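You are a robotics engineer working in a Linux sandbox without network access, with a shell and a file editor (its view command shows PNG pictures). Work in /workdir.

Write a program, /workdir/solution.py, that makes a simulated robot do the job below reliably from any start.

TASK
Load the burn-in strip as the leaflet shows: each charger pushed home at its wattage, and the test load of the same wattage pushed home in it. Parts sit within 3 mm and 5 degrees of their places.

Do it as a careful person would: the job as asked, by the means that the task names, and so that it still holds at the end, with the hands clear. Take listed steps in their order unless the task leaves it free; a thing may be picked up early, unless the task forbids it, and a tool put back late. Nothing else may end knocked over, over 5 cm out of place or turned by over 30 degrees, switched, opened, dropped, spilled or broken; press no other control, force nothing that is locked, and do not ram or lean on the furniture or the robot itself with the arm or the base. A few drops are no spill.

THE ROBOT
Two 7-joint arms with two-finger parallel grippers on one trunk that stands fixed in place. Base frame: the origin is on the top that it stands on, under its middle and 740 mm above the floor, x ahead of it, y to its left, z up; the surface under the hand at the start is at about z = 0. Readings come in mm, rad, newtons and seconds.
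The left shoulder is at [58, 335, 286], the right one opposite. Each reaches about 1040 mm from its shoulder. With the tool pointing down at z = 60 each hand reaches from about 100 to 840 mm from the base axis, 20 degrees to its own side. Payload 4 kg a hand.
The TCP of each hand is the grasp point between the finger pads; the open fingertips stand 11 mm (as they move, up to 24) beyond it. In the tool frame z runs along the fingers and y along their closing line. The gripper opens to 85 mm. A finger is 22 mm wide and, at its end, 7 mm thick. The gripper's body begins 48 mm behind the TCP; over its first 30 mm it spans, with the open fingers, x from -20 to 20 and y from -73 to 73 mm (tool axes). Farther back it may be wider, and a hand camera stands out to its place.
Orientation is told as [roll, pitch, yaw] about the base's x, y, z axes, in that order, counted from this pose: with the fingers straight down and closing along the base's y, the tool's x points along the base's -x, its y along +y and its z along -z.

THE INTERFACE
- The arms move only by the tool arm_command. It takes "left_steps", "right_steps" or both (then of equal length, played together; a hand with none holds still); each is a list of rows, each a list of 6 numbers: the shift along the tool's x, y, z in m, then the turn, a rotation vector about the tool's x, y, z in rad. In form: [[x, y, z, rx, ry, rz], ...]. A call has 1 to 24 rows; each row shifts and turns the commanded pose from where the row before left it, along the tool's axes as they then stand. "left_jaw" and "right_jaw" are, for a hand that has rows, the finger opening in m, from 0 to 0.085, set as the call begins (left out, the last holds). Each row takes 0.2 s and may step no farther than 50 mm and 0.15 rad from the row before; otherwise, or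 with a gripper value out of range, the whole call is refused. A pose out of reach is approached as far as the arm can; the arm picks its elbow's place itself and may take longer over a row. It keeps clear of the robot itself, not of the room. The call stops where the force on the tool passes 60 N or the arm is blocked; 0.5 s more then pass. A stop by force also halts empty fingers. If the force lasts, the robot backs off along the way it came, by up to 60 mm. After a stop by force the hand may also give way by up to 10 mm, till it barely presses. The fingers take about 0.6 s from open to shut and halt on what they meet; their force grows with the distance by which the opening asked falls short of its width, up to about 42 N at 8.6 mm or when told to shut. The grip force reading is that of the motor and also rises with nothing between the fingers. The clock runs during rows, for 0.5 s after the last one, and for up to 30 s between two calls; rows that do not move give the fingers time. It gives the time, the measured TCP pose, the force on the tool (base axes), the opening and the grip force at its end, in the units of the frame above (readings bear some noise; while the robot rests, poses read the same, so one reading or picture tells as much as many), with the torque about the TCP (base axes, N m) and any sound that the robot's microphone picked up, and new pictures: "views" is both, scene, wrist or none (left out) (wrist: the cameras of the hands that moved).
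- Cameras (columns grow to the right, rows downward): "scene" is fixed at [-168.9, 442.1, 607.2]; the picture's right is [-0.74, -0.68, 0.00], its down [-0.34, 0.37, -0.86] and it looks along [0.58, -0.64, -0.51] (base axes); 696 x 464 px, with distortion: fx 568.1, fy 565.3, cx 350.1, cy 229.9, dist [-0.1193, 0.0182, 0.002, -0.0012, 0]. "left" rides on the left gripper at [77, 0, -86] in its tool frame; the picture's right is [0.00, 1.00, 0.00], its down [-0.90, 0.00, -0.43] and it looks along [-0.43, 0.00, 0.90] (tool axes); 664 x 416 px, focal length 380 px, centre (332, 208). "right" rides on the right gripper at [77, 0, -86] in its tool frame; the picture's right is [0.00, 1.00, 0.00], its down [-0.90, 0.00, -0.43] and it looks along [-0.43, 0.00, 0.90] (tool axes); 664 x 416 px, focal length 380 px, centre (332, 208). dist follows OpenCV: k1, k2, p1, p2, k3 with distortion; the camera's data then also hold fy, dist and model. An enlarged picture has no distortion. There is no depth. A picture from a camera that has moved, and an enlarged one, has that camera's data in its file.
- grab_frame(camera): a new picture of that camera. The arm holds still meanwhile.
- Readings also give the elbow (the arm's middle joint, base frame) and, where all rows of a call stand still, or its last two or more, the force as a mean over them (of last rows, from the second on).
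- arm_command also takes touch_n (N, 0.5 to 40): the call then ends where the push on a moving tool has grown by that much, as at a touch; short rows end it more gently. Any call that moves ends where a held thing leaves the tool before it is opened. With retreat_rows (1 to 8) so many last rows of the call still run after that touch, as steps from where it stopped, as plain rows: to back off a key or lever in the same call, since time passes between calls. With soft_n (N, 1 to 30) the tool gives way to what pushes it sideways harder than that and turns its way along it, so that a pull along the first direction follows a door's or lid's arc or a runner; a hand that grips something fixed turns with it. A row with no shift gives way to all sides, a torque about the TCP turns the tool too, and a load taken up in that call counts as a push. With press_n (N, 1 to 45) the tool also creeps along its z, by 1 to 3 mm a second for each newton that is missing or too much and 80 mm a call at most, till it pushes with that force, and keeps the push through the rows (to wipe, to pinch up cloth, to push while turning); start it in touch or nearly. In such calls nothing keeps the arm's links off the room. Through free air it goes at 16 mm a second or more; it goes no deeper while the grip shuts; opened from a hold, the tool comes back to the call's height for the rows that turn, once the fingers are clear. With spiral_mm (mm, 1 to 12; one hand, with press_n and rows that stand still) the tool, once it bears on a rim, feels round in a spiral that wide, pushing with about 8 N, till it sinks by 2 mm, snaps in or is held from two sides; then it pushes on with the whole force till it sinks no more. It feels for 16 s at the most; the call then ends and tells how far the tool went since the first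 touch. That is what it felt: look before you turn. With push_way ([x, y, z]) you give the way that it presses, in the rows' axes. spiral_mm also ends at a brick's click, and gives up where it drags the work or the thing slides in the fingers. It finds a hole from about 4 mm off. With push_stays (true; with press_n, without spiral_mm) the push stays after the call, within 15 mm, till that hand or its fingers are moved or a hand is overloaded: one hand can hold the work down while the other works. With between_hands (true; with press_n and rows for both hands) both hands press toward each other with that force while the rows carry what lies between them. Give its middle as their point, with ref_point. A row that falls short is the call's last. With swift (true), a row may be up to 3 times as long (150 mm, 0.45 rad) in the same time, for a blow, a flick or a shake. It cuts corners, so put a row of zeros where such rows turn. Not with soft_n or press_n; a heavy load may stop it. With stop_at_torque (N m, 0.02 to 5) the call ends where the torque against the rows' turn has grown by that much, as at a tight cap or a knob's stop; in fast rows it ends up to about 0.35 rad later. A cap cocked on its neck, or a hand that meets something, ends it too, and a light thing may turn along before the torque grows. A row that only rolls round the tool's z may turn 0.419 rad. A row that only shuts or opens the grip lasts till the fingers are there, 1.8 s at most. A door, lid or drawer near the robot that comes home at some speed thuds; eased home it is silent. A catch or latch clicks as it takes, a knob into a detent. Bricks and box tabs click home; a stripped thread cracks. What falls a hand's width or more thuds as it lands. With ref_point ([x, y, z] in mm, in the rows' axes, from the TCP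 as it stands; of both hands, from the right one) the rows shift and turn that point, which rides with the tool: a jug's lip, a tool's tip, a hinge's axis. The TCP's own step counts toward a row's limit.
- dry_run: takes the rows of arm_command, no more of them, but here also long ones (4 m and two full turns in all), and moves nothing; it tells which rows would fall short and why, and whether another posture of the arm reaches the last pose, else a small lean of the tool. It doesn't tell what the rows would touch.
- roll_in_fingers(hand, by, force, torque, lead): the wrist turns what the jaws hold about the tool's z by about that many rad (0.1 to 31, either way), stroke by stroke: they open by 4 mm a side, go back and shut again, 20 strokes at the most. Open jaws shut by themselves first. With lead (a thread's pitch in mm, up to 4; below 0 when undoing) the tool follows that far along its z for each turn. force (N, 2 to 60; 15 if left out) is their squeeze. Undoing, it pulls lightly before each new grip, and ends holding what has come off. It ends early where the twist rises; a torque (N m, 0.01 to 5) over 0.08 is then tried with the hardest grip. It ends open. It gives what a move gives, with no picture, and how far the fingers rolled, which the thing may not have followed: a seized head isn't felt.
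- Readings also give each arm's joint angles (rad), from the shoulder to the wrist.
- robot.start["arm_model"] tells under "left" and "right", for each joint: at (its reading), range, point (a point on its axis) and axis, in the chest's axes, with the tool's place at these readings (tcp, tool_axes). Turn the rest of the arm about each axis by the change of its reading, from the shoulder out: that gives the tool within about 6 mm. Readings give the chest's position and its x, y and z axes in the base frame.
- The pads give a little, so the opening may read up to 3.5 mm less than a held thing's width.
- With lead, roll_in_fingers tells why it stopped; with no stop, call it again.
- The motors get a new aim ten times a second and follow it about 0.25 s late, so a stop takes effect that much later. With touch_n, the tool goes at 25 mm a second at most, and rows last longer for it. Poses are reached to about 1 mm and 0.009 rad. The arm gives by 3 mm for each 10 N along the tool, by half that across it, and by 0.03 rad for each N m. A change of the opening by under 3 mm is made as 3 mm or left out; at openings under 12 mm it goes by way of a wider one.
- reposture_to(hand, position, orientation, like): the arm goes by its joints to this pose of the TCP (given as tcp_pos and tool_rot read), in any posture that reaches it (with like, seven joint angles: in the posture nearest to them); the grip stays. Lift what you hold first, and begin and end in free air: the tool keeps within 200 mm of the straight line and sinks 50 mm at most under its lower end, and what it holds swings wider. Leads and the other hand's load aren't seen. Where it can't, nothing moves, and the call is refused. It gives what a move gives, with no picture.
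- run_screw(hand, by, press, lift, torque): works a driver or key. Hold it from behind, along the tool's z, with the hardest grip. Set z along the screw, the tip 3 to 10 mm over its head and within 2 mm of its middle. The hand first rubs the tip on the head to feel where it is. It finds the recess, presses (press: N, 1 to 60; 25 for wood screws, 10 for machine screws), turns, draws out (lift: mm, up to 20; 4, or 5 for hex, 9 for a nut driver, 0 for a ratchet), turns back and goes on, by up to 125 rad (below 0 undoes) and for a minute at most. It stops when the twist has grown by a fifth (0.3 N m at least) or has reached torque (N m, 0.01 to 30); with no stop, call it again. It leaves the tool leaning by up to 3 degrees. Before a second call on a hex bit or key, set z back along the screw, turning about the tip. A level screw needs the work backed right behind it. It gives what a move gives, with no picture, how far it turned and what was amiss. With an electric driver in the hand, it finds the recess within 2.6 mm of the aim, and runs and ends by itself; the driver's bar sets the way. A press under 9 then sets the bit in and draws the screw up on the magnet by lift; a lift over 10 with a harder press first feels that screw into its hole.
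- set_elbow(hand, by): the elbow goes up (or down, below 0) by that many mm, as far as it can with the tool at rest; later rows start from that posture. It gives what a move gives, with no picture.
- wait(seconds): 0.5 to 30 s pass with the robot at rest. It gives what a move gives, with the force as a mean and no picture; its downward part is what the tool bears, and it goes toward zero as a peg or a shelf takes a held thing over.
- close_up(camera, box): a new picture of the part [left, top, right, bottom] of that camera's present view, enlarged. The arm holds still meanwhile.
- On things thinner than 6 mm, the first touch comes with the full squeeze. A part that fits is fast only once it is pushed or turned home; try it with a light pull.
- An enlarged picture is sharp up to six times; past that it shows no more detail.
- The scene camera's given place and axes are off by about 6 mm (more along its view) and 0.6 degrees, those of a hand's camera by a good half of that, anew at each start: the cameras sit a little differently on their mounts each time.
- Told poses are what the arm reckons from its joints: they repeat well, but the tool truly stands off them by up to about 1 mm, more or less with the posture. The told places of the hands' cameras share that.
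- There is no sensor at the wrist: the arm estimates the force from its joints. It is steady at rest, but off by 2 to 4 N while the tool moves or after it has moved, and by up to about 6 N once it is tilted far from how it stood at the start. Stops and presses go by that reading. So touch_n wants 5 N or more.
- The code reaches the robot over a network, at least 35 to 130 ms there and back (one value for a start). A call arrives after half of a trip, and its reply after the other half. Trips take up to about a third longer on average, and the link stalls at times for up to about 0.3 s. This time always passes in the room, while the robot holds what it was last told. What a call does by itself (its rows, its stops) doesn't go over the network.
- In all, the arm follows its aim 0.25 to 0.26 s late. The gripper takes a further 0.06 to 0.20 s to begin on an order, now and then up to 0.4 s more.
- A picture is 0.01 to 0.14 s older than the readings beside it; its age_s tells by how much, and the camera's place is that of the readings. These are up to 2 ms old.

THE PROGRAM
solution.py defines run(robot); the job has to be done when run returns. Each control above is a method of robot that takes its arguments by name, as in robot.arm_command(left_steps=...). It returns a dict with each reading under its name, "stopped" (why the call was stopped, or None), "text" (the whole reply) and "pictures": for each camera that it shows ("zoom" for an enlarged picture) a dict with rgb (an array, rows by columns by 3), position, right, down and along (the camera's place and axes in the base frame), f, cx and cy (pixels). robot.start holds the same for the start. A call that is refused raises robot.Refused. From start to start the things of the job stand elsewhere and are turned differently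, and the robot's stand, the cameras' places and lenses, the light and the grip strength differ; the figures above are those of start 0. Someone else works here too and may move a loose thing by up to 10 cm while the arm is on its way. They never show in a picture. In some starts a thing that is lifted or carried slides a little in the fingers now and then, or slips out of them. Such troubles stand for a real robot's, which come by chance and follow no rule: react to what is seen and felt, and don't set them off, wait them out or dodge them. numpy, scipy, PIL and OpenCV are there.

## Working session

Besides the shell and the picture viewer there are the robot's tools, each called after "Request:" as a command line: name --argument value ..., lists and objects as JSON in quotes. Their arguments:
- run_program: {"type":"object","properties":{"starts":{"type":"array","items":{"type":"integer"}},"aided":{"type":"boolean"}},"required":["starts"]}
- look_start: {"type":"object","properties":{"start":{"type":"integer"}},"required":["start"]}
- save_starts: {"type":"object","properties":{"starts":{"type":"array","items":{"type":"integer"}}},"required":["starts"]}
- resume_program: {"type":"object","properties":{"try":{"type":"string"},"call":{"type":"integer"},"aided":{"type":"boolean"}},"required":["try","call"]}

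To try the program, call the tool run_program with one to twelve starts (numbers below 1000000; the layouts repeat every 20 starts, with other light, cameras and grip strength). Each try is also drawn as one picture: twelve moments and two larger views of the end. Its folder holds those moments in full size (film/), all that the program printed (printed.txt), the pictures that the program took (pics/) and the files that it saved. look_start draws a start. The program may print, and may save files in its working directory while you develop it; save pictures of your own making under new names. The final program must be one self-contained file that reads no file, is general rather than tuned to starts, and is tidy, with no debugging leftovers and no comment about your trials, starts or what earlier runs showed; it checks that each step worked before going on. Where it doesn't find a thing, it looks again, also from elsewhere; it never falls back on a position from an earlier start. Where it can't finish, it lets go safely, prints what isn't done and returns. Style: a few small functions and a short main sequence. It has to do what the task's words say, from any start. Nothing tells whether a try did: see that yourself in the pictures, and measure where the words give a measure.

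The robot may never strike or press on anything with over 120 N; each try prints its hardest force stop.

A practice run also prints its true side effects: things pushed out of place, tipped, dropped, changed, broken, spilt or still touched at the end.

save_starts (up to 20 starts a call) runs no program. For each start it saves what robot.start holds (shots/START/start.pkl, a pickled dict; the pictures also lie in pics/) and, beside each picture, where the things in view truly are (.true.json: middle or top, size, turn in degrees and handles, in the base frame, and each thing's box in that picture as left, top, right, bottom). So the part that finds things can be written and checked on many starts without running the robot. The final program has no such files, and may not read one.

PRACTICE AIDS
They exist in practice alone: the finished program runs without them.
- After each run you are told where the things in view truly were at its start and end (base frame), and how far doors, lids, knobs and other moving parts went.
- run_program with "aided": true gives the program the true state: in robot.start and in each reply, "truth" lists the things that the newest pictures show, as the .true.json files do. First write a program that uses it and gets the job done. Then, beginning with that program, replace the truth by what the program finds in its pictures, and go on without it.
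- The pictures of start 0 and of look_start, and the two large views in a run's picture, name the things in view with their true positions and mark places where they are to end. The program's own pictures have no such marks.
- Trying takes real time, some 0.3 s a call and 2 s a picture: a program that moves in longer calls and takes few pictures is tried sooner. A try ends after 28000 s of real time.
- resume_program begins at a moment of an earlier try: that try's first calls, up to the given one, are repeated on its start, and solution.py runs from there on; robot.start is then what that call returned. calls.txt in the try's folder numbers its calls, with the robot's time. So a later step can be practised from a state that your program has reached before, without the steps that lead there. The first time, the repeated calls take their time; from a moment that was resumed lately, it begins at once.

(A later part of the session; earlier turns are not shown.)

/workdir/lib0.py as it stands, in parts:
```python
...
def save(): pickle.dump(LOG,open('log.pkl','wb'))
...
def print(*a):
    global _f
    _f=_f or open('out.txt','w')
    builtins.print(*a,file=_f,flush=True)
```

View /workdir/pics/a.png

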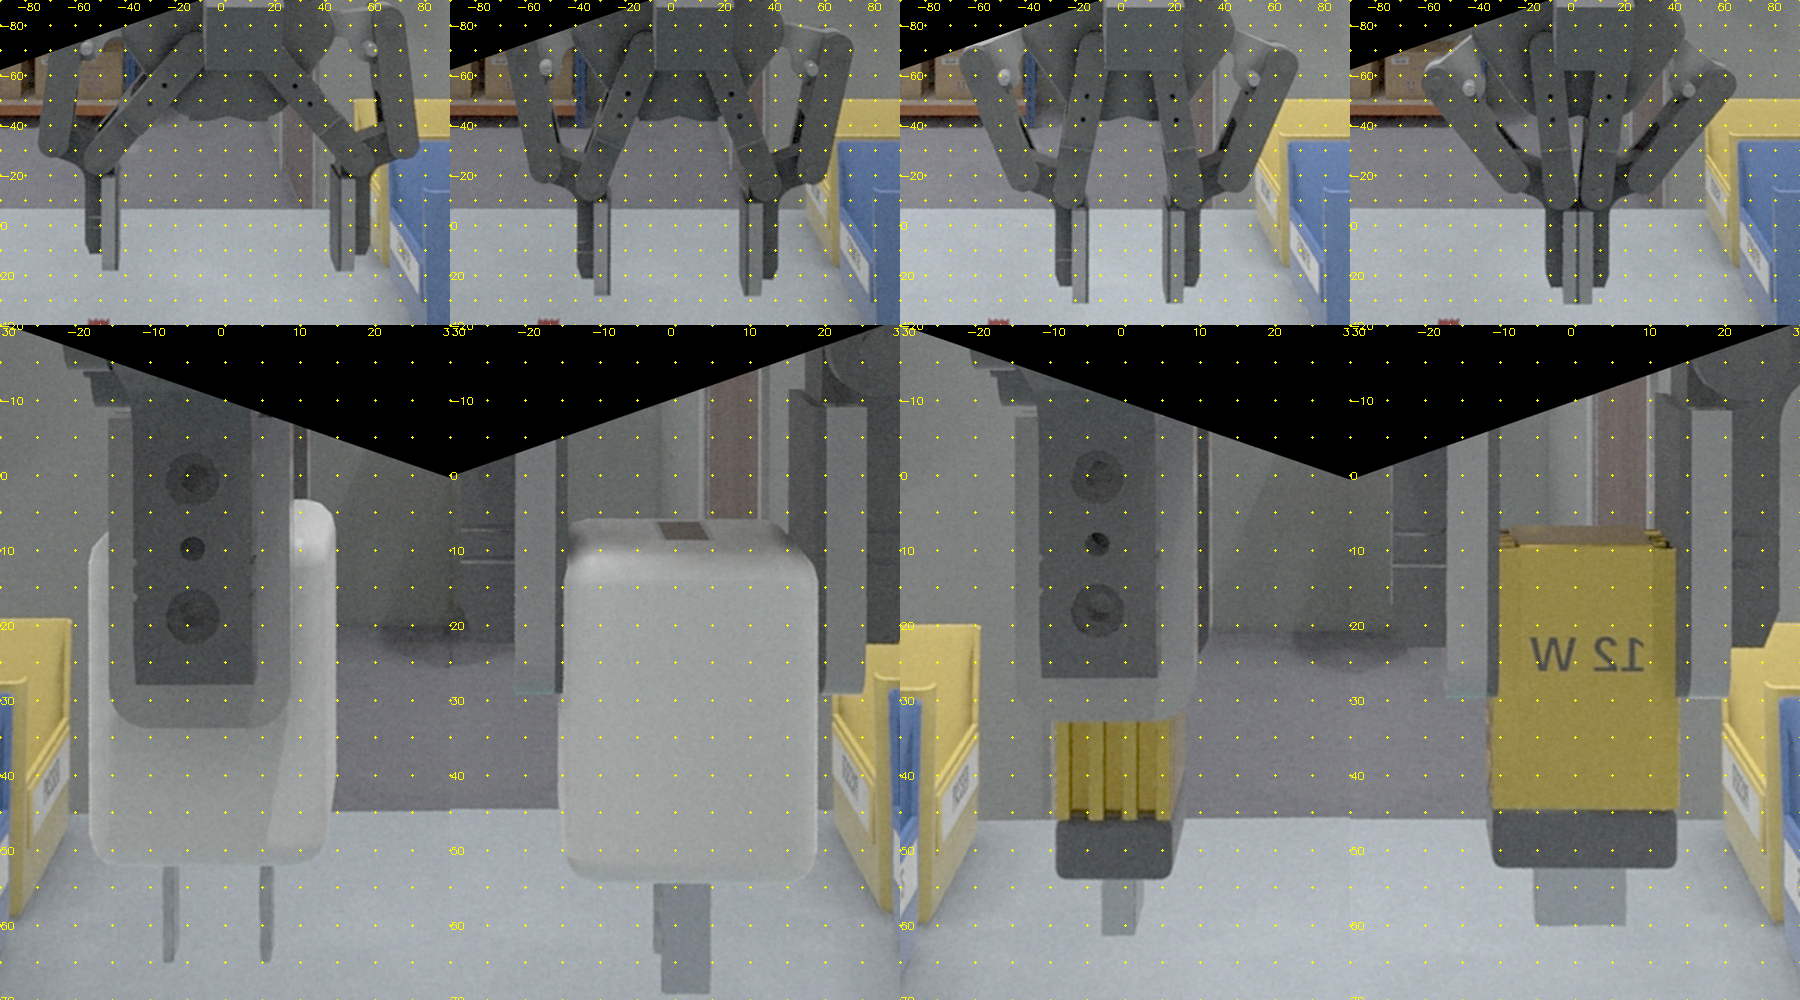

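```bash
cd /workdir && cat > g3.py <<'EOF'
import pickle,numpy as np,cv2
from scipy.spatial.transform import Rotation as Rot
def proj(p,X,m):
    R=np.array([p['right'],p['down'],p['along']],float).T;c=p['position']+R@m[:3];R=R@Rot.from_rotvec(m[3:]).as_matrix()
    q=(X-c)@R
    return q[...,:2]/q[...,2:]*p['f']+[p['cx'],p['cy']]
def rect(p,c,z,xr,yr,ppm,tick,m=np.zeros(6)):
    X,Y=np.meshgrid(np.arange(*xr,1/ppm),np.arange(*yr,1/ppm),indexing='ij')
    uv=proj(p,np.stack([X+c[0],Y+c[1],X*0+z],-1),m).astype(np.float32)-.5
    im=cv2.remap(p['rgb'],uv[...,0],uv[...,1],cv2.INTER_CUBIC)[...,::-1]
    im=(255*(im/255.)**0.7).astype(np.uint8).copy()
    for t in range(-400,400,tick):
        x=int((t-yr[0])*ppm);y=int((t-xr[0])*ppm)
        for t2 in range(-400,400,tick): cv2.circle(im,(x,int((t2-xr[0])*ppm)),1,(0,255,255),-1)
        if t%(2*tick)==0:cv2.putText(im,str(t),(x-8,10),0,.35,(0,255,255));cv2.putText(im,str(t),(0,y+4),0,.35,(0,255,255))
    return im
if __name__=='__main__':
    L=pickle.load(open('runs/007_start9/log.pkl','rb'));e=L[0]
    c=[t for t in e['truth'] if t['name']=='burn-in pallet'][0]['centre'];print(c,[t for t in e['truth'] if 'leaf' in t['name']],e['pos'])
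    cv2.imwrite('pics/a.png',np.vstack([rect(e['pic'],c,12,(-130,170),(-330,330),2.5,10),rect(e['pic'],c,31,(-110,-30),(-330,330),2.5,10),rect(e['pic'],c,24,(-110,-30),(-330,330),2.5,10)]))
    L=pickle.load(open('runs/006_start0/log.pkl','rb'));print([e['tag'] for e in L])
EOF
python3 g3.py; python3 - <<'EOF'
import json,glob
for i in range(20):
    T={}
    for f in glob.glob(f'/workdir/shots/{i}/pics/*.true.json'):
        for t in json.load(open(f))['things']:
            if t['centre'][2]>0:T[t['name']]=t
    p=T['burn-in pallet']['centre'];l=T['burn-in leaflet']
    print(i,p,[l['centre'][k]-p[k] for k in (0,1)],l['size'],l['yaw'],[(n,[t['centre'][k]-p[k] for k in (0,1)]) for n,t in T.items() if not any(w in n for w in('burn','charger','load'))])
EOF
```

```text
[330.0, -150.0, 16.0] [{'name': 'burn-in leaflet', 'centre': [613.0, -101.0, 133.0], 'size': [420.0, 193.0, 265.0], 'yaw': -85.0, 'tilt': 0, 'foot_top_z': [0.0, 265.0]}] [ 299.3 -150.7  329.7]
['all', 'white_pre', 'white_grip', 'white_hand', 'white_wide', 'white_in', 'white_done', 'gold_pre', 'gold_grip', 'gold_hand', 'gold_wide', 'gold_in', 'gold_done', 'black_pre', 'black_grip', 'black_hand', 'black_wide', 'black_in', 'black_done', 'red_pre', 'red_grip', 'red_hand', 'red_wide', 'red_in', 'red_done', 'blue_pre', 'blue_grip', 'blue_hand', 'blue_wide', 'blue_in', 'blue_done', 'silver_pre', 'silver_grip', 'silver_hand', 'silver_wide', 'silver_in', 'silver_done', 'pink_pre', 'pink_grip', 'pink_hand', 'pink_wide', 'pink_in', 'pink_done', 'purple_pre', 'purple_grip', 'purple_hand', 'purple_wide', 'purple_in', 'purple_done', 'green_pre', 'green_grip', 'green_hand', 'green_wide', 'green_in', 'green_done', 'orange_pre', 'orange_grip', 'orange_hand', 'orange_wide', 'orange_in', 'orange_done']
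0 [330.0, -150.0, 16.0] [258.0, -88.0] [420.0, 193.0, 265.0] -93.0 [('blue t-shirt', [-24.0, 603.0]), ('parts bin', [295.0, -450.0])]
1 [330.0, -200.0, 16.0] [269.0, 46.0] [420.0, 193.0, 265.0] -94.0 []
2 [330.0, -150.0, 16.0] [262.0, 19.0] [420.0, 193.0, 265.0] -90.0 []
3 [330.0, -150.0, 16.0] [253.0, -8.0] [420.0, 193.0, 265.0] -95.0 []
4 [330.0, -50.0, 16.0] [273.0, -76.0] [420.0, 193.0, 265.0] -91.0 [('blue t-shirt', [-24.0, 603.0])]
5 [280.0, -100.0, 16.0] [280.0, 47.0] [420.0, 193.0, 265.0] -90.0 [('blue t-shirt', [-24.0, 603.0])]
6 [280.0, -250.0, 16.0] [237.0, 55.0] [420.0, 193.0, 265.0] -90.0 [('parts bin', [295.0, -450.0])]
7 [330.0, -150.0, 16.0] [259.0, 40.0] [420.0, 193.0, 265.0] -86.0 [('blue t-shirt', [-24.0, 603.0])]
8 [330.0, -50.0, 16.0] [260.0, -61.0] [420.0, 193.0, 265.0] -93.0 [('blue t-shirt', [-23.0, 603.0])]
9 [330.0, -150.0, 16.0] [283.0, 49.0] [420.0, 193.0, 265.0] -85.0 [('blue t-shirt', [-24.0, 603.0])]
10 [330.0, -150.0, 16.0] [275.0, -62.0] [420.0, 193.0, 265.0] -92.0 [('blue t-shirt', [-24.0, 603.0])]
11 [280.0, -200.0, 16.0] [250.0, -19.0] [420.0, 193.0, 265.0] -94.0 [('parts bin', [295.0, -450.0])]
12 [330.0, -50.0, 16.0] [288.0, -26.0] [420.0, 193.0, 265.0] -94.0 [('blue t-shirt', [-23.0, 603.0])]
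13 [330.0, -200.0, 16.0] [266.0, 20.0] [420.0, 193.0, 265.0] -98.0 [('parts bin', [295.0, -450.0]), ('blue t-shirt', [-23.0, 603.0])]
14 [330.0, -150.0, 16.0] [235.0, -5.0] [420.0, 193.0, 265.0] -89.0 [('blue t-shirt', [-24.0, 603.0])]
15 [330.0, -150.0, 16.0] [263.0, -69.0] [420.0, 193.0, 265.0] -91.0 [('blue t-shirt', [-24.0, 603.0])]
16 [330.0, -150.0, 16.0] [237.0, 53.0] [420.0, 193.0, 265.0] -90.0 [('blue t-shirt', [-23.0, 603.0])]
17 [330.0, -200.0, 16.0] [265.0, -53.0] [420.0, 193.0, 265.0] -83.0 [('parts bin', [295.0, -450.0]), ('blue t-shirt', [-23.0, 603.0])]
18 [330.0, -150.0, 16.0] [261.0, 29.0] [420.0, 193.0, 265.0] -86.0 []
19 [330.0, -50.0, 16.0] [286.0, 25.0] [420.0, 193.0, 265.0] -91.0 [('blue t-shirt', [-24.0, 603.0])]
```

View /workdir/pics/a.png

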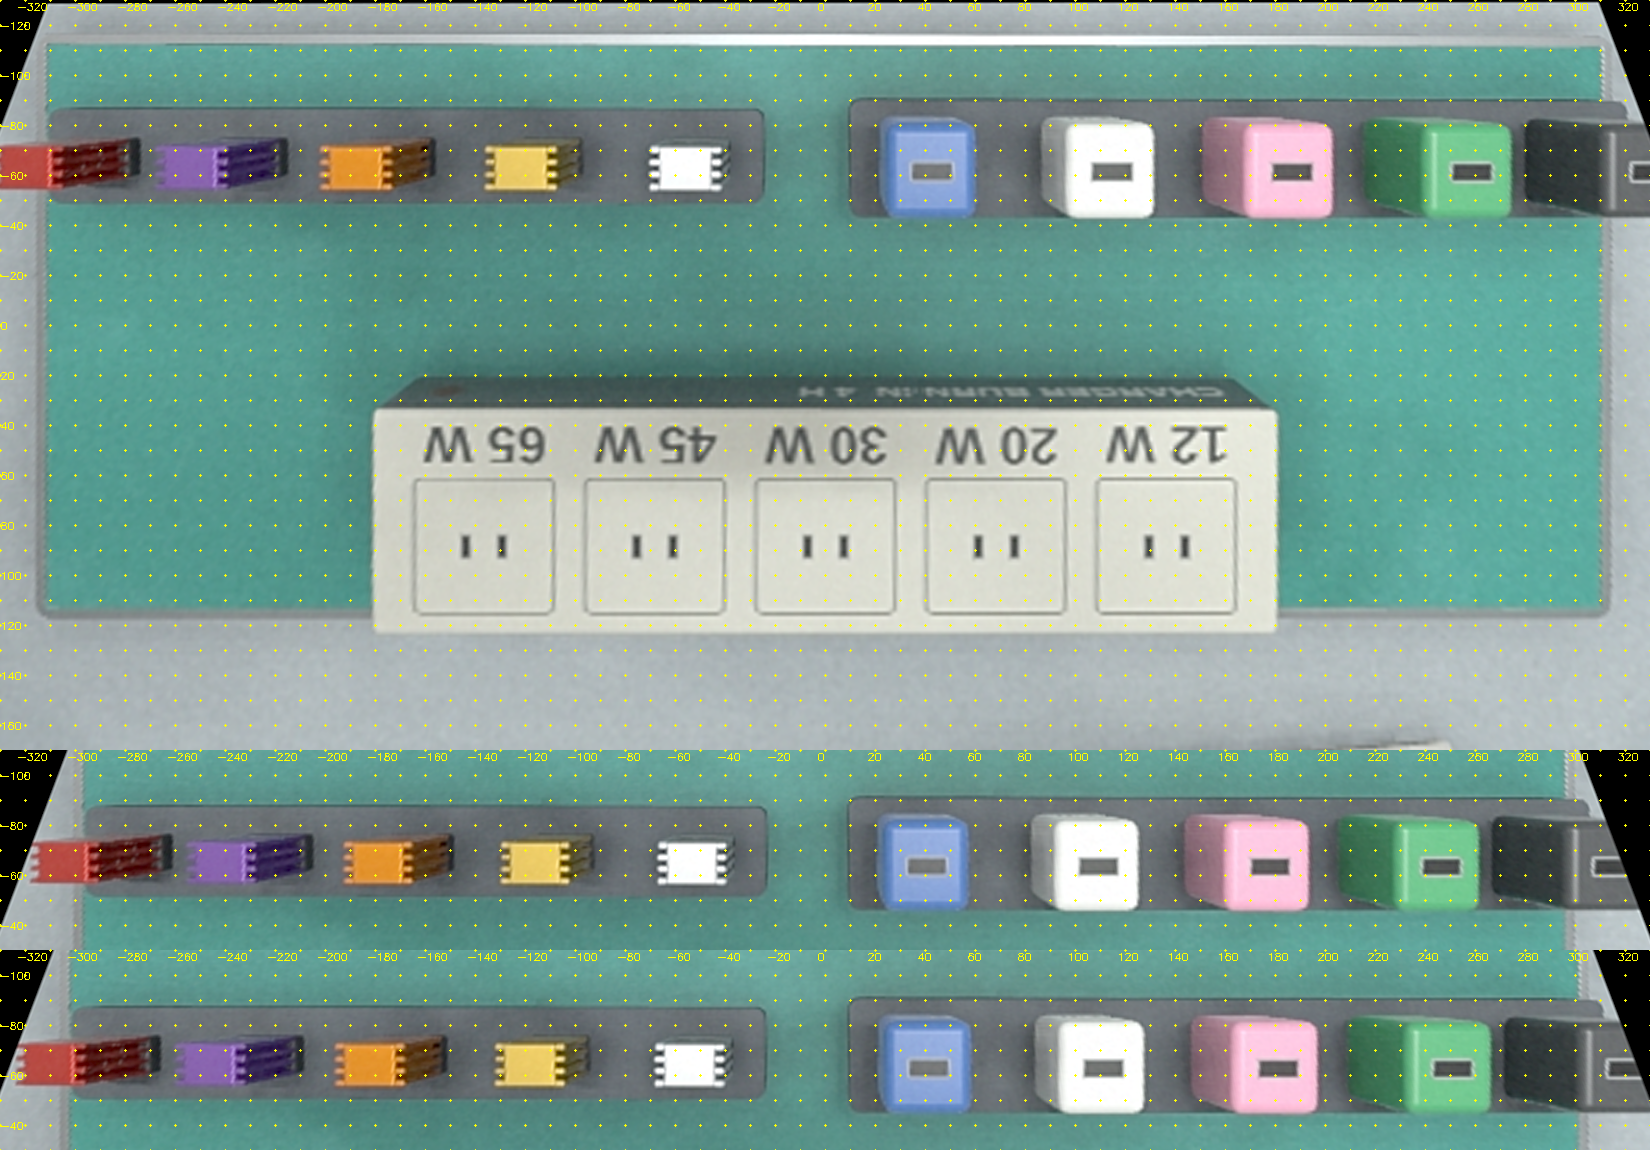

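```bash
mkdir -p /workdir/src && cd /workdir && cat > src/a_geometry.py <<'EOF'
"""Load the burn-in strip: each charger into its outlet, then its test load into the charger.

The right hand does the job. Its camera finds things by matching the edges of box models.
Lengths are in mm and angles in rad. A pose is a 4 x 4 matrix, and a box is the matrix that
maps the cube from -1 to 1 onto it.
"""
from itertools import product

import cv2
import numpy as np
from numpy.linalg import inv, norm
from scipy.optimize import linear_sum_assignment
from scipy.spatial.transform import Rotation

UP = np.array([0.0, 0.0, 1.0])
DOWN = np.diag([-1.0, 1.0, -1.0, 1.0])


class Trouble(Exception):
    """A step did not work."""


# ---------------------------------------------------------------- geometry

def pose(position=(0, 0, 0), turn=(0, 0, 0)):
    result = np.eye(4)
    result[:3, :3] = Rotation.from_rotvec(turn).as_matrix()
    result[:3, 3] = position
    return result


def yawed(angle):
    return pose(turn=angle * UP)


def raised(place, height):
    return pose(height * UP) @ place


def apply(place, points):
    return np.asarray(points) @ place[:3, :3].T + place[:3, 3]


def turn_of(place):
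    return Rotation.from_matrix(place[:3, :3]).as_rotvec()


def unit(vectors):
    return vectors / np.maximum(norm(vectors, axis=-1, keepdims=True), 1e-9)


def spread(limit, step):
    return np.arange(-limit, limit + step / 2, step)


def grid(xs, ys, zs=(0,)):
    return np.array(list(product(xs, ys, zs)), float)


def box(low, high):
    result = np.diag([*np.subtract(high, low) / 2, 1])
    result[:3, 3] = np.add(high, low) / 2
    return result


def gap(first, second):
    """The least distance between two sets of boxes, below zero where they overlap."""
    a, b = np.broadcast_arrays(first[:, None, :3], second[None, :, :3])
    sides = np.concatenate([a[..., :3], b[..., :3]], -1)
    own = unit(sides.swapaxes(-1, -2))
    crossed = np.cross(own[:, :, :3, None], own[:, :, None, 3:]).reshape(*a.shape[:2], 9, 3)
    axes = unit(np.concatenate([own, crossed + 1e-6], 2))
    apart = np.abs(axes @ (a - b)[..., 3:])[..., 0] - np.abs(axes @ sides).sum(-1)
    return apart.max(-1).min()


def first_hit(starts, ends, boxes):
    """How far along each line, from 0 to 1, it enters one of the boxes; infinite if never."""
    back = inv(boxes)
    turned = back[:, :3, :3].swapaxes(1, 2)
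    origin = np.atleast_2d(starts) @ turned + back[:, None, :3, 3]
    way = (ends - starts) @ turned + 1e-9
    near, far = (-np.sign(way) - origin) / way, (np.sign(way) - origin) / way
    near, far = near.max(-1), far.min(-1)
    return np.where((near < far) & (near < 1) & (far > 0), near, np.inf).min(0, initial=np.inf)


# ---------------------------------------------------------------- models of the things

def edge_samples(low, high, radius=0.0, spacing=3.0, thin=False):
    """Rows of (point, direction, both faces' normals, radius, thin) along a box's edges.

    A box of no height is a rectangle printed on a top face; thin marks a dark line.
    """
    corners = np.array([np.add(low, radius), np.subtract(high, radius)])
    printed = low[2] == high[2]
    axes, rows = np.eye(3), []
    for along, i, j in product(range(3), range(2), range(2)):
        a, b = (k for k in range(3) if k != along)
        if printed and (along == 2 or j):
            continue
        faces = [UP, UP] if printed else [axes[a] * (2 * i - 1), axes[b] * (2 * j - 1)]
        start, end = corners[:, along]
        count = round((end - start) / spacing)
        for share in (np.arange(count) + 0.5) / max(count, 1):
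            point = np.empty(3)
            point[[along, a, b]] = start + share * (end - start), corners[i, a], corners[j, b]
            rows.append([*point, *axes[along], *faces[0], *faces[1], radius, thin])
    return rows


def solid(x, y, bottom, top, radius=0.0, spacing=3.0, at=(0, 0)):
    """The arguments of edge_samples for a box that is x by y in plan."""
    low, high = (at[0] - x / 2, at[1] - y / 2, bottom), (at[0] + x / 2, at[1] + y / 2, top)
    return low, high, radius, spacing


class Shape:
    """A thing as solid boxes, with points along the edges that a picture shows."""

    def __init__(self, solids, marks=(), lines=()):
        self.boxes = np.array([box(low, high) for low, high, _, _ in solids])
        self.cores = np.array([box(np.add(low, 0.3 + 0.3 * r), np.subtract(high, 0.3 + 0.3 * r))
                               for low, high, r, _ in solids])
        self.middle = self.boxes[0, :3, 3]
        self.edges = np.array([row for item in (*solids, *marks) for row in edge_samples(*item)]
                              + [row for item in lines for row in edge_samples(*item, True)])

    def seen_from(self, eye):
        """Points, directions and thinness of the edges in sight from a point in its own frame."""
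        point, along, face, other = (self.edges[:, k:k + 3] for k in (0, 3, 6, 9))
        radius, thin = self.edges[:, 12:13], self.edges[:, 13] > 0
        facing = np.array([((eye - point) * normal).sum(1) > 0 for normal in (face, other)])
        outward = unit(np.cross(along, eye - point))
        point = point + radius * outward * np.sign((outward * (face + other)).sum(1))[:, None]
        seen = np.where(radius[:, 0] > 0, facing[0] != facing[1], facing.any(0))
        seen[seen] = first_hit(eye, point[seen], self.cores) > 1
        return point[seen], along[seen], thin[seen]


# The origin of a part lies under its body, where it meets its socket; the plug points down.
HEIGHT = 42
CHARGER = Shape([solid(32, 30, 0, HEIGHT, 4.0),
                 *(solid(6.35, 1.5, -16, 0, spacing=6, at=(0, y)) for y in (-6.35, 6.35))],
                [solid(5.7, 13.2, HEIGHT, HEIGHT), solid(7, 14.5, HEIGHT, HEIGHT)])
LOAD = Shape([solid(14.5, 24, 7.5, HEIGHT), solid(14.5, 24, 0, 7.5, 1.5), solid(4.5, 12, -9, 0)])
OUTLETS = [(8, y) for y in (120, 60, 0, -60, -120)]
STRIP = Shape([solid(80, 320, -42, 0, spacing=8)],
              [solid(9, 4, 0, 0, at=(x, y + side)) for x, y in OUTLETS for side in (-6.35, 6.35)],
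              [solid(47.4, 49.4, 0, 0, spacing=8, at=outlet) for outlet in OUTLETS])
PALLET = Shape([solid(230, 620, -12, 0, spacing=1000),
                solid(44, 290, 0, 19, spacing=15, at=(-68, 155)),
                solid(36, 274, 0, 12, spacing=15, at=(-68, -160))],
               [solid(224, 614, 0, 0, spacing=15)])


def hand_boxes(opening):
    """The gripper, its cameras and the wrist as boxes in the tool's frame."""
    half, tip = opening / 2, 24 - 13 * (opening / 85) ** 3
    finger = np.array([box((-11, half, tip - 40), (11, half + 13, tip)),
                       box((-20, half, tip - 50), (20, half + 33, tip - 38)),
                       box((-20, half, tip - 66), (20, min(half + 45, 76), tip - 50))])
    wide = 62 + 0.16 * opening
    return np.array([*finger, *np.diag([1, -1, 1, 1]) @ finger,
                     box((-20, -wide, -90), (20, wide, -42)),
                     box((-39, -39, -150), (39, 39, -76)),
                     box((0, -25, -128), (102, 25, -70)),
                     box((0, -48, -200), (88, 48, -148)),
                     box((-46, -46, -360), (46, 46, -150))])

EOF
cat > src/b_vision.py <<'EOF'

# ---------------------------------------------------------------- matching models to pictures

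DIRECTIONS = 8
FAINT_EDGE = 0.02   # the slope of log brightness per pixel at which an edge counts half


class View:
    """A picture with its camera's pose and the boxes that may hide things in it."""

    def __init__(self, picture, mount, hiders):
        told = np.eye(4)
        told[:3] = np.array([picture[k] for k in ("right", "down", "along", "position")]).T
        told[:3, :3] = Rotation.from_matrix(told[:3, :3]).as_matrix()
        self.camera = told @ mount
        self.focal = picture["f"]
        self.centre = np.array([picture["cx"], picture["cy"]]) - 0.5
        self.image = cv2.GaussianBlur(np.log(picture["rgb"].astype(np.float32) + 25), (0, 0), 0.8)
        self.size = np.array(self.image.shape[1::-1])
        self.hiders = hiders

    def pixels(self, points):
        local = apply(inv(self.camera), points)
        return self.focal * local[..., :2] / np.maximum(local[..., 2:], 1) + self.centre

    def shows(self, points):
        pixels = self.pixels(points)
        inside = ((pixels > 3) & (pixels < self.size - 4)).all(1)
        return inside & (first_hit(self.camera[:3, 3], points, self.hiders) > 1)

    def outline(self, shape, place):
        """Points on a shape's visible edges, the edges' normals in the picture, and thinness."""
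        points, along, thin = shape.seen_from(apply(inv(place), self.camera[:3, 3]))
        ahead, points = apply(place, points + along), apply(place, points)
        normals = unit(self.pixels(ahead) - self.pixels(points))[:, ::-1] * [1, -1]
        return points, normals, thin

    def edge_maps(self, slack):
        """For each direction, how clear an edge lies within slack pixels of each pixel."""
        dx, dy = (cv2.Sobel(self.image, -1, *order, scale=1 / 8) for order in ((1, 0), (0, 1)))
        xx, xy, yy = (cv2.GaussianBlur(p.sum(2), (0, 0), 1.5) for p in (dx * dx, dx * dy, dy * dy))
        width = 2 * round(slack / 2) + 1
        maps = []
        for angle in np.arange(DIRECTIONS) * 2 * np.pi / DIRECTIONS:
            across = (xx - yy) * float(np.cos(angle)) + 2 * xy * float(np.sin(angle))
            clear = np.maximum(across / (xx + yy + FAINT_EDGE ** 2), 0) ** 2
            maps.append(cv2.blur(cv2.dilate(clear, np.ones((width, width))), (width, width)))
        return np.array(maps)

    def nearest_edges(self, points, normals, thin, slack):
        """The distance in pixels along each normal to the likeliest edge, and its clearness."""
        steps = spread(int(2.5 * slack) + 4, 1)
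        spots = (self.pixels(points)[:, None, None] + steps[:, None, None] * normals[:, None, None]
                 + spread(3, 1.5)[:, None] * (normals[:, ::-1] * [1, -1])[:, None, None])
        profile = cv2.remap(self.image, spots.reshape(len(points), -1, 2).astype(np.float32), None,
                            cv2.INTER_LINEAR, borderMode=cv2.BORDER_REPLICATE)
        profile = profile.reshape(*spots.shape[:3], 3).mean(2)
        slope = norm(profile[:, 3:-1] - profile[:, 1:-3], axis=2) / 2
        dip = (profile[:, 4:] + profile[:, :-4] - 2 * profile[:, 2:-2]).mean(2) / 2
        response = np.where(thin[:, None], np.maximum(dip, 0), slope)
        before, here, after = response[:, :-2], response[:, 1:-1], response[:, 2:]
        offset = steps[3:-3] + np.clip((after - before) / (4 * here - 2 * before - 2 * after + 1e-9), -1, 1)
        clear = ((here >= before) & (here > after)) * here ** 2 / (here ** 2 + FAINT_EDGE ** 2)
        best = np.arange(len(points)), (clear * np.exp(-0.5 * (offset / slack) ** 2)).argmax(1)
        return offset[best], clear[best]


def edge_errors(shape, place, view, slack):
    """Per edge point: its miss in mm, its clearness, and how moving shape or camera mends it."""
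    points, normals, thin = view.outline(shape, place)
    shown = view.shows(points)
    if not shown.any():
        return np.zeros((0, 15))
    points, normals, thin = points[shown], normals[shown], thin[shown]
    local = apply(inv(view.camera), points)
    scale = local[:, 2] / view.focal
    offset, clear = view.nearest_edges(points, normals, thin, max(1.2, slack / scale.mean()))
    across = np.c_[normals, -(normals * local[:, :2]).sum(1) / local[:, 2]]
    way = across @ view.camera[:3, :3].T
    lever = points - apply(place, shape.middle)
    return np.c_[offset * scale, clear, scale, way, np.cross(lever, way), -across, -np.cross(local, across)]


def refine(shape, place, views, freedom, slack, axes=np.eye(3), mount_freedom=(1e-6,) * 6):
    """Draw a shape onto the edges near it; returns how well it fits (0 to 1) and its pose.

    freedom holds the likely shifts and turns along the axes. With mount_freedom the views'
    cameras are corrected too.
    """
    basis = np.diag([*freedom, *mount_freedom])
    basis[:6] = np.kron(np.eye(2), axes) @ basis[:6]
    total = np.zeros(12)
    for width in np.geomspace(slack, 0.2, 8):
        rows = np.concatenate([edge_errors(shape, place, view, width) for view in views])
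        if len(rows) < 12:
            return 0.0, place
        miss, clear, scale, effect = rows[:, 0], rows[:, 1], rows[:, 2], rows[:, 3:] @ basis
        noise = np.maximum(width, 0.7 * scale)
        step = np.zeros(12)
        for _ in range(4):
            weight = clear / (noise ** 2 + (miss - effect @ step) ** 2)
            step = np.linalg.solve(effect.T * weight @ effect + np.eye(12), effect.T * weight @ miss - total)
        total += step
        shift, turn, *mount = (basis @ step).reshape(4, 3)
        middle = apply(place, shape.middle)
        place = pose(middle + shift, turn) @ pose(-middle) @ place
        for view in views:
            view.camera = view.camera @ pose(*mount)
    return np.mean(clear * np.exp(-0.5 * (miss / np.maximum(0.4, scale)) ** 2)), place


def scan(shape, guess, shifts, views, maps):
    """How well a shape's outline lies on edges at each of the shifts from a guess."""
    total, count = np.zeros(len(shifts)), 0
    for view, edges in zip(views, maps):
        points, normals, _ = view.outline(shape, pose(shifts[len(shifts) // 2]) @ guess)
        angle = np.arctan2(normals[:, 1], normals[:, 0])
        direction = np.rint(angle * DIRECTIONS / np.pi).astype(int) % DIRECTIONS
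        local = apply(inv(view.camera), points).astype(np.float32)
        moves = ((shifts - shifts[len(shifts) // 2]) @ view.camera[:3, :3]).astype(np.float32)
        zoom = view.focal / np.maximum(local[:, 2] + moves[:, 2:], 1)
        column, row = (np.clip((local[:, k] + moves[:, k, None]) * zoom + float(view.centre[k] + 0.5),
                               0, view.size[k] - 1).astype(np.int32) for k in range(2))
        total += edges[direction, row, column].sum(1)
        count += len(points)
    return total / max(count, 1)


def match(shape, guesses, views, freedom, slack, axes=np.eye(3), keep=4):
    """The best fit and pose of a shape, from guesses that are (pose, shifts slack apart)."""
    middle = apply(guesses[0][0], shape.middle) + guesses[0][1].mean(0)
    maps = [view.edge_maps(slack * view.focal / norm(middle - view.camera[:3, 3])) for view in views]
    found = []
    for guess, shifts in guesses:
        scores = scan(shape, guess, shifts, views, maps)
        found.append((scores.max(), pose(shifts[scores.argmax()]) @ guess))
    found.sort(key=lambda item: -item[0])
    return max((refine(shape, place, views, freedom, slack, axes) for _, place in found[:keep]),
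               key=lambda item: item[0])

EOF
cat > dv.py <<'EOF'
import pickle,numpy as np,cv2,time,glob
exec(''.join(open(f).read() for f in sorted(glob.glob('/workdir/src/*.py'))))
np.set_printoptions(suppress=True,precision=3,linewidth=200)
def toolpose(e):
    T=np.eye(4);T[:3,:3]=e['rot'];T[:3,3]=e['pos'];return T
def mk(e,mount,extra=None):
    h=toolpose(e)@hand_boxes(e['opening'])[:6]
    v=View(e['pic'],mount,h if extra is None else np.concatenate([h,extra]));v.rgb=e['pic']['rgb'];return v
def draw(v,items,tag='',k=1):
    im=cv2.resize(v.rgb[...,::-1],None,fx=k,fy=k,interpolation=cv2.INTER_CUBIC).copy()
    for shape,T in items:
        p,n,t=v.outline(shape,T);s=v.shows(p)
        for (x,y),ok in zip(v.pixels(p),s):
            if abs(x)<3000 and abs(y)<3000: cv2.circle(im,(int(((x+.5)*k-.5)*16),int(((y+.5)*k-.5)*16)),20,(0,0,255) if ok else (255,0,0),-1,cv2.LINE_AA,4)
    cv2.putText(im,tag,(3,20),0,.7,(0,255,255),2)
    return im
def sheet(ims,cols,k=1.0,out='pics/a.png'):
    ims=[cv2.resize(i,None,fx=k,fy=k,interpolation=cv2.INTER_AREA) for i in ims]
    while len(ims)%cols: ims.append(np.zeros_like(ims[0]))
    cv2.imwrite(out,np.vstack([np.hstack(ims[i:i+cols]) for i in range(0,len(ims),cols)]))
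def v6(T): return np.r_[T[:3,3],turn_of(T)*1000].round(2)
EOF
cat > t1.py <<'EOF'
from dv import *
L=pickle.load(open('runs/005_start0/log.pkl','rb'))
vs=[mk(e,np.eye(4)) for e in L if e['tag']=='strip'];c0=vs[0].camera.copy()
t=time.time()
g=[(pose((350,-120,54),(0,0,a)),grid(spread(100,4),spread(150,4))) for a in spread(.3,.03)]
s,T=match(STRIP,g,vs[:1],(5,5,.3,.002,.002,.05),4);print(s,v6(T),time.time()-t)
s,T=refine(STRIP,T,vs,(5,5,1,.002,.002,.05),5,mount_freedom=(4,4,4,.01,.01,.01));m=inv(c0)@vs[0].camera
print(s,v6(T),v6(m),np.load('m0.npy'),time.time()-t)
np.save('M0.npy',m)
for v in vs: s,T1=refine(STRIP,T,[v],(3,3,1,.004,.004,.02),2);print(round(s,2),v6(T1))
ims=[draw(v,[(STRIP,T)]) for v in vs[1:]]
for tag,sh,p in(('white',CHARGER,(262,-55,31)),('gold',LOAD,(262,-254,24))):
    vv=[mk(e,m) for e in L if e['tag']==tag]
    s,T1=refine(sh,pose(p),vv,(3,3,3,.02,.02,.05),2);print(tag,round(s,2),v6(T1))
    ims+=[draw(v,[(sh,T1)]) for v in vv]
sheet(ims,3)
EOF
python3 t1.py
```

```text
0.7084471708131787 [ 388.41 -151.48   56.56   -1.23   -6.21    1.47] 0.39411497116088867
0.6823720938904938 [ 388.36 -149.6    52.96    0.53  -14.26    6.63] [ 0.48 -1.11  4.47  3.38  5.99 -3.5 ] [ 0.685 -1.32   4.459  0.001  0.005 -0.002] 0.4811685085296631
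0.75 [ 388.33 -149.69   52.53    2.53  -15.82    7.42]
0.66 [ 388.38 -149.56   53.08    1.79  -22.56    6.86]
0.63 [ 388.31 -149.64   53.01   -0.22   -8.06    5.86]
0.79 [ 388.46 -150.07   52.17   -5.41  -15.04    7.5 ]
0.7 [ 388.25 -149.54   53.03    1.03    0.62    7.01]
white 0.92 [261.99 -54.23  30.95   3.07   3.51   6.1 ]
gold 0.89 [ 262.24 -253.43   23.55   -2.73    5.5     5.31]
```

View /workdir/pics/a.png

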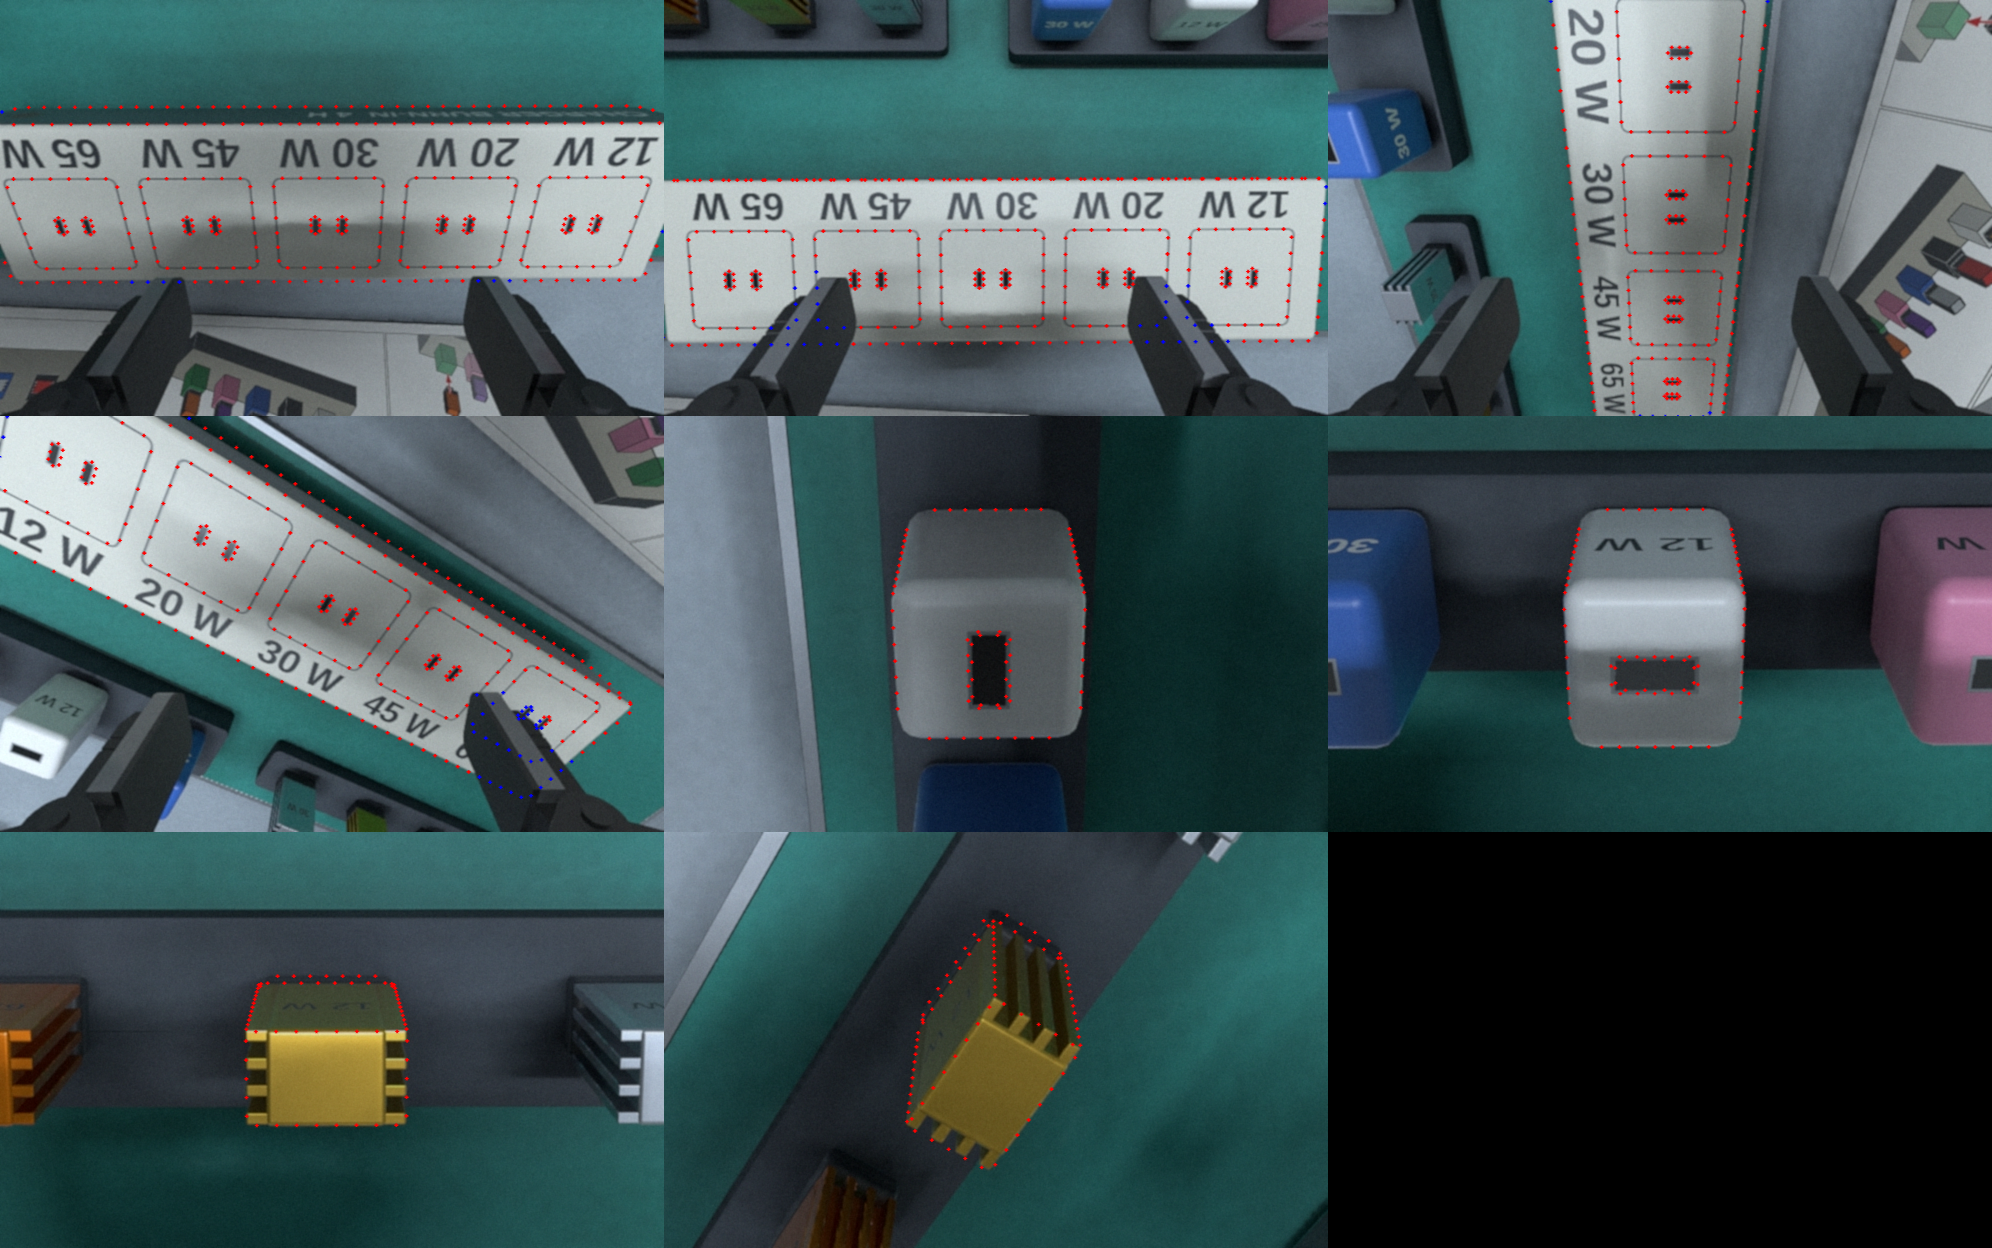

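```bash
cd /workdir && python3 - <<'EOF'
import re
s=open('src/b_vision.py').read()
s=s.replace("""cv2.GaussianBlur(np.log(picture["rgb"].astype(np.float32) + 25), (0, 0), 0.8)""","""cv2.GaussianBlur(picture["rgb"].astype(np.float32) + 25, (0, 0), 0.8)""")
s=s.replace("cv2.Sobel(self.image, -1,","cv2.Sobel(np.log(self.image), -1,")
s=s.replace("""        clear = ((here >= before) & (here > after)) * here ** 2 / (here ** 2 + FAINT_EDGE ** 2)
""","""        faint = FAINT_EDGE * profile[:, 3:-3].mean(2)
        clear = ((here >= before) & (here > after)) * here ** 2 / (here ** 2 + faint ** 2)
""")
s=s.replace("the slope of log brightness per pixel at which","the share by which brightness changes per pixel where")
open('src/b_vision.py','w').write(s)
EOF
cat >> dv.py <<'EOF'
import collections
def resid(shape,pairs,slack=1.0,key=None):
    """mean outward miss per model edge"""
    G=collections.defaultdict(list)
    for v,T in pairs:
        p,n,t=v.outline(shape,T);ok=v.shows(p);p,n,t=p[ok],n[ok],t[ok]
        loc=apply(inv(v.camera),p);sc=loc[:,2]/v.focal
        off,cl=v.nearest_edges(p,n,t,max(1.2,slack/sc.mean()))
        way=np.c_[n,-(n*loc[:,:2]).sum(1)/loc[:,2]]@v.camera[:3,:3].T@T[:3,:3]
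        q=apply(inv(T),p);al=shape.seen_from(apply(inv(T),v.camera[:3,3]))[1][ok]
        for qi,ai,w,o,c in zip(q,al,way,off*sc,cl):
            if c<.5:continue
            a=ai.argmax();e=shape.edges[shape.edges[:,3+a]>.5];j=e[norm(e[:,:3]-qi,axis=1).argmin()]
            k=tuple('*' if i==a else round(j[i],2) for i in range(3));b=[i for i in range(3) if i!=a][0]
            if key:k,b=key(k),b
            G[k].append(o*np.sign(w[b]))
    for k in sorted(G,key=str): print('  ',[x if x=='*' else float(x) for x in k],len(G[k]),'%.2f +- %.2f'%(np.median(G[k]),np.std(G[k])))
EOF
cat > t1.py <<'EOF'
from dv import *
L=pickle.load(open('runs/005_start0/log.pkl','rb'))
vs=[mk(e,np.eye(4)) for e in L if e['tag'] in('strip',)];c0=vs[0].camera.copy()
S2=Shape([solid(80,320,-42,0,spacing=1000)],[solid(9, 4, 0, 0, at=(x, y + side)) for x, y in OUTLETS for side in (-6.35, 6.35)],[solid(47.4, 49.4, 0, 0, spacing=8, at=outlet) for outlet in OUTLETS])
s,T=refine(S2,pose((388,-150,54)),vs,(5,5,1,.002,.002,.05),5,mount_freedom=(4,4,4,.01,.01,.01));m=inv(c0)@vs[0].camera
print(s,v6(T),v6(m),np.load('m0.npy'));np.save('M0.npy',m)
P=[]
for v in vs: s,T1=refine(S2,T,[v],(3,3,1,.004,.004,.02),2);print(round(s,2),v6(T1));P.append((v,T1))
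resid(STRIP,P,key=lambda k:(k[0],k[1] if k[1]=='*' or abs(k[1])>155 else round((k[1]+30)%60-30,2),k[2]))
for tag,sh,p in(('white',CHARGER,(262,-55,31)),('gold',LOAD,(262,-254,24))):
    vv=[mk(e,m) for e in L if e['tag']==tag]
    s,T1=refine(sh,pose(p),vv,(3,3,3,.02,.02,.05),2);print(tag,round(s,2),v6(T1))
    resid(sh,[(v,refine(sh,T1,[v],(1,1,.1,.002,.002,.02),1)[1]) for v in vv],.4)
EOF
python3 t1.py
```

```text
0.7840164113927968 [ 388.33 -149.63   53.76    1.3    -0.03    5.93] [ 0.48 -0.99  4.37  2.9   5.81 -2.68] [ 0.685 -1.32   4.459  0.001  0.005 -0.002]
0.84 [ 388.29 -149.71   53.75    1.15    0.67    6.08]
0.79 [ 388.26 -149.56   53.86    0.86    0.43    5.73]
0.74 [ 388.33 -149.75   53.73    2.66   -0.12    5.43]
0.8 [ 388.45 -149.71   53.57   -1.06   -0.22    6.64]
0.78 [ 388.18 -149.57   53.51    0.18    0.07    6.54]
   ['*', -160.0, 0.0] 17 1.42 +- 0.15
   ['*', -24.7, 0.0] 128 0.01 +- 0.03
   ['*', -4.35, 0.0] 70 -0.52 +- 0.22
   ['*', -8.35, 0.0] 71 0.72 +- 0.33
   ['*', 160.0, 0.0] 19 -1.25 +- 0.17
   ['*', 24.7, 0.0] 122 -0.00 +- 0.02
   ['*', 4.35, 0.0] 69 0.75 +- 0.26
   ['*', 8.35, 0.0] 69 -0.45 +- 0.24
   [-15.7, '*', 0.0] 137 -0.01 +- 0.05
   [-40.0, '*', -42.0] 120 1.15 +- 0.27
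   [-40.0, '*', 0.0] 173 0.39 +- 0.40
   [-40.0, -160.0, '*'] 10 0.93 +- 0.44
   [-40.0, 160.0, '*'] 12 0.89 +- 0.45
   [12.5, '*', 0.0] 47 -0.29 +- 0.14
   [3.5, '*', 0.0] 46 0.71 +- 0.14
   [31.7, '*', 0.0] 131 0.01 +- 0.04
   [40.0, '*', -42.0] 33 -0.47 +- 0.03
   [40.0, '*', 0.0] 161 -0.82 +- 0.50
   [40.0, -160.0, '*'] 5 -0.33 +- 0.28
white 0.97 [262.04 -54.3   31.33   1.55   1.63   6.28]
   ['*', -11.0, 38.0] 16 -0.01 +- 0.04
   ['*', -6.6, 42.0] 4 -0.01 +- 0.08
   ['*', -7.25, 42.0] 4 -0.14 +- 0.27
   ['*', 11.0, 38.0] 8 0.04 +- 0.02
   ['*', 11.0, 4.0] 8 0.01 +- 0.02
   ['*', 6.6, 42.0] 4 0.02 +- 0.05
   ['*', 7.25, 42.0] 4 0.03 +- 0.07
   [-12.0, '*', 38.0] 7 -0.06 +- 0.02
   [-12.0, '*', 4.0] 7 -0.03 +- 0.02
   [-12.0, -11.0, '*'] 11 0.03 +- 0.01
   [-12.0, 11.0, '*'] 22 0.03 +- 0.02
   [-2.85, '*', 42.0] 8 0.04 +- 0.01
   [-3.5, '*', 42.0] 10 0.01 +- 0.02
   [12.0, '*', 38.0] 14 0.04 +- 0.05
   [12.0, 11.0, '*'] 11 -0.01 +- 0.01
   [2.85, '*', 42.0] 8 -0.02 +- 0.05
   [3.5, '*', 42.0] 10 -0.06 +- 0.24
gold 0.88 [ 262.33 -253.51   23.94   -4.2     3.88    5.21]
   ['*', -12.0, 42.0] 9 0.22 +- 0.10
   ['*', 10.5, 1.5] 4 0.06 +- 0.01
   ['*', 12.0, 42.0] 9 -0.18 +- 0.27
   ['*', 12.0, 7.5] 5 -0.11 +- 0.27
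   [-5.75, '*', 1.5] 14 -0.15 +- 0.19
   [-5.75, -10.5, '*'] 4 -0.11 +- 0.17
   [-5.75, 10.5, '*'] 2 -0.18 +- 0.08
   [-7.25, '*', 42.0] 16 0.03 +- 0.13
   [-7.25, '*', 7.5] 16 0.05 +- 0.05
   [-7.25, -12.0, '*'] 24 0.02 +- 0.08
   [-7.25, 12.0, '*'] 24 0.04 +- 0.09
   [5.75, 10.5, '*'] 2 0.14 +- 0.00
   [7.25, '*', 42.0] 16 0.04 +- 0.11
   [7.25, 12.0, '*'] 12 -0.17 +- 0.06
```

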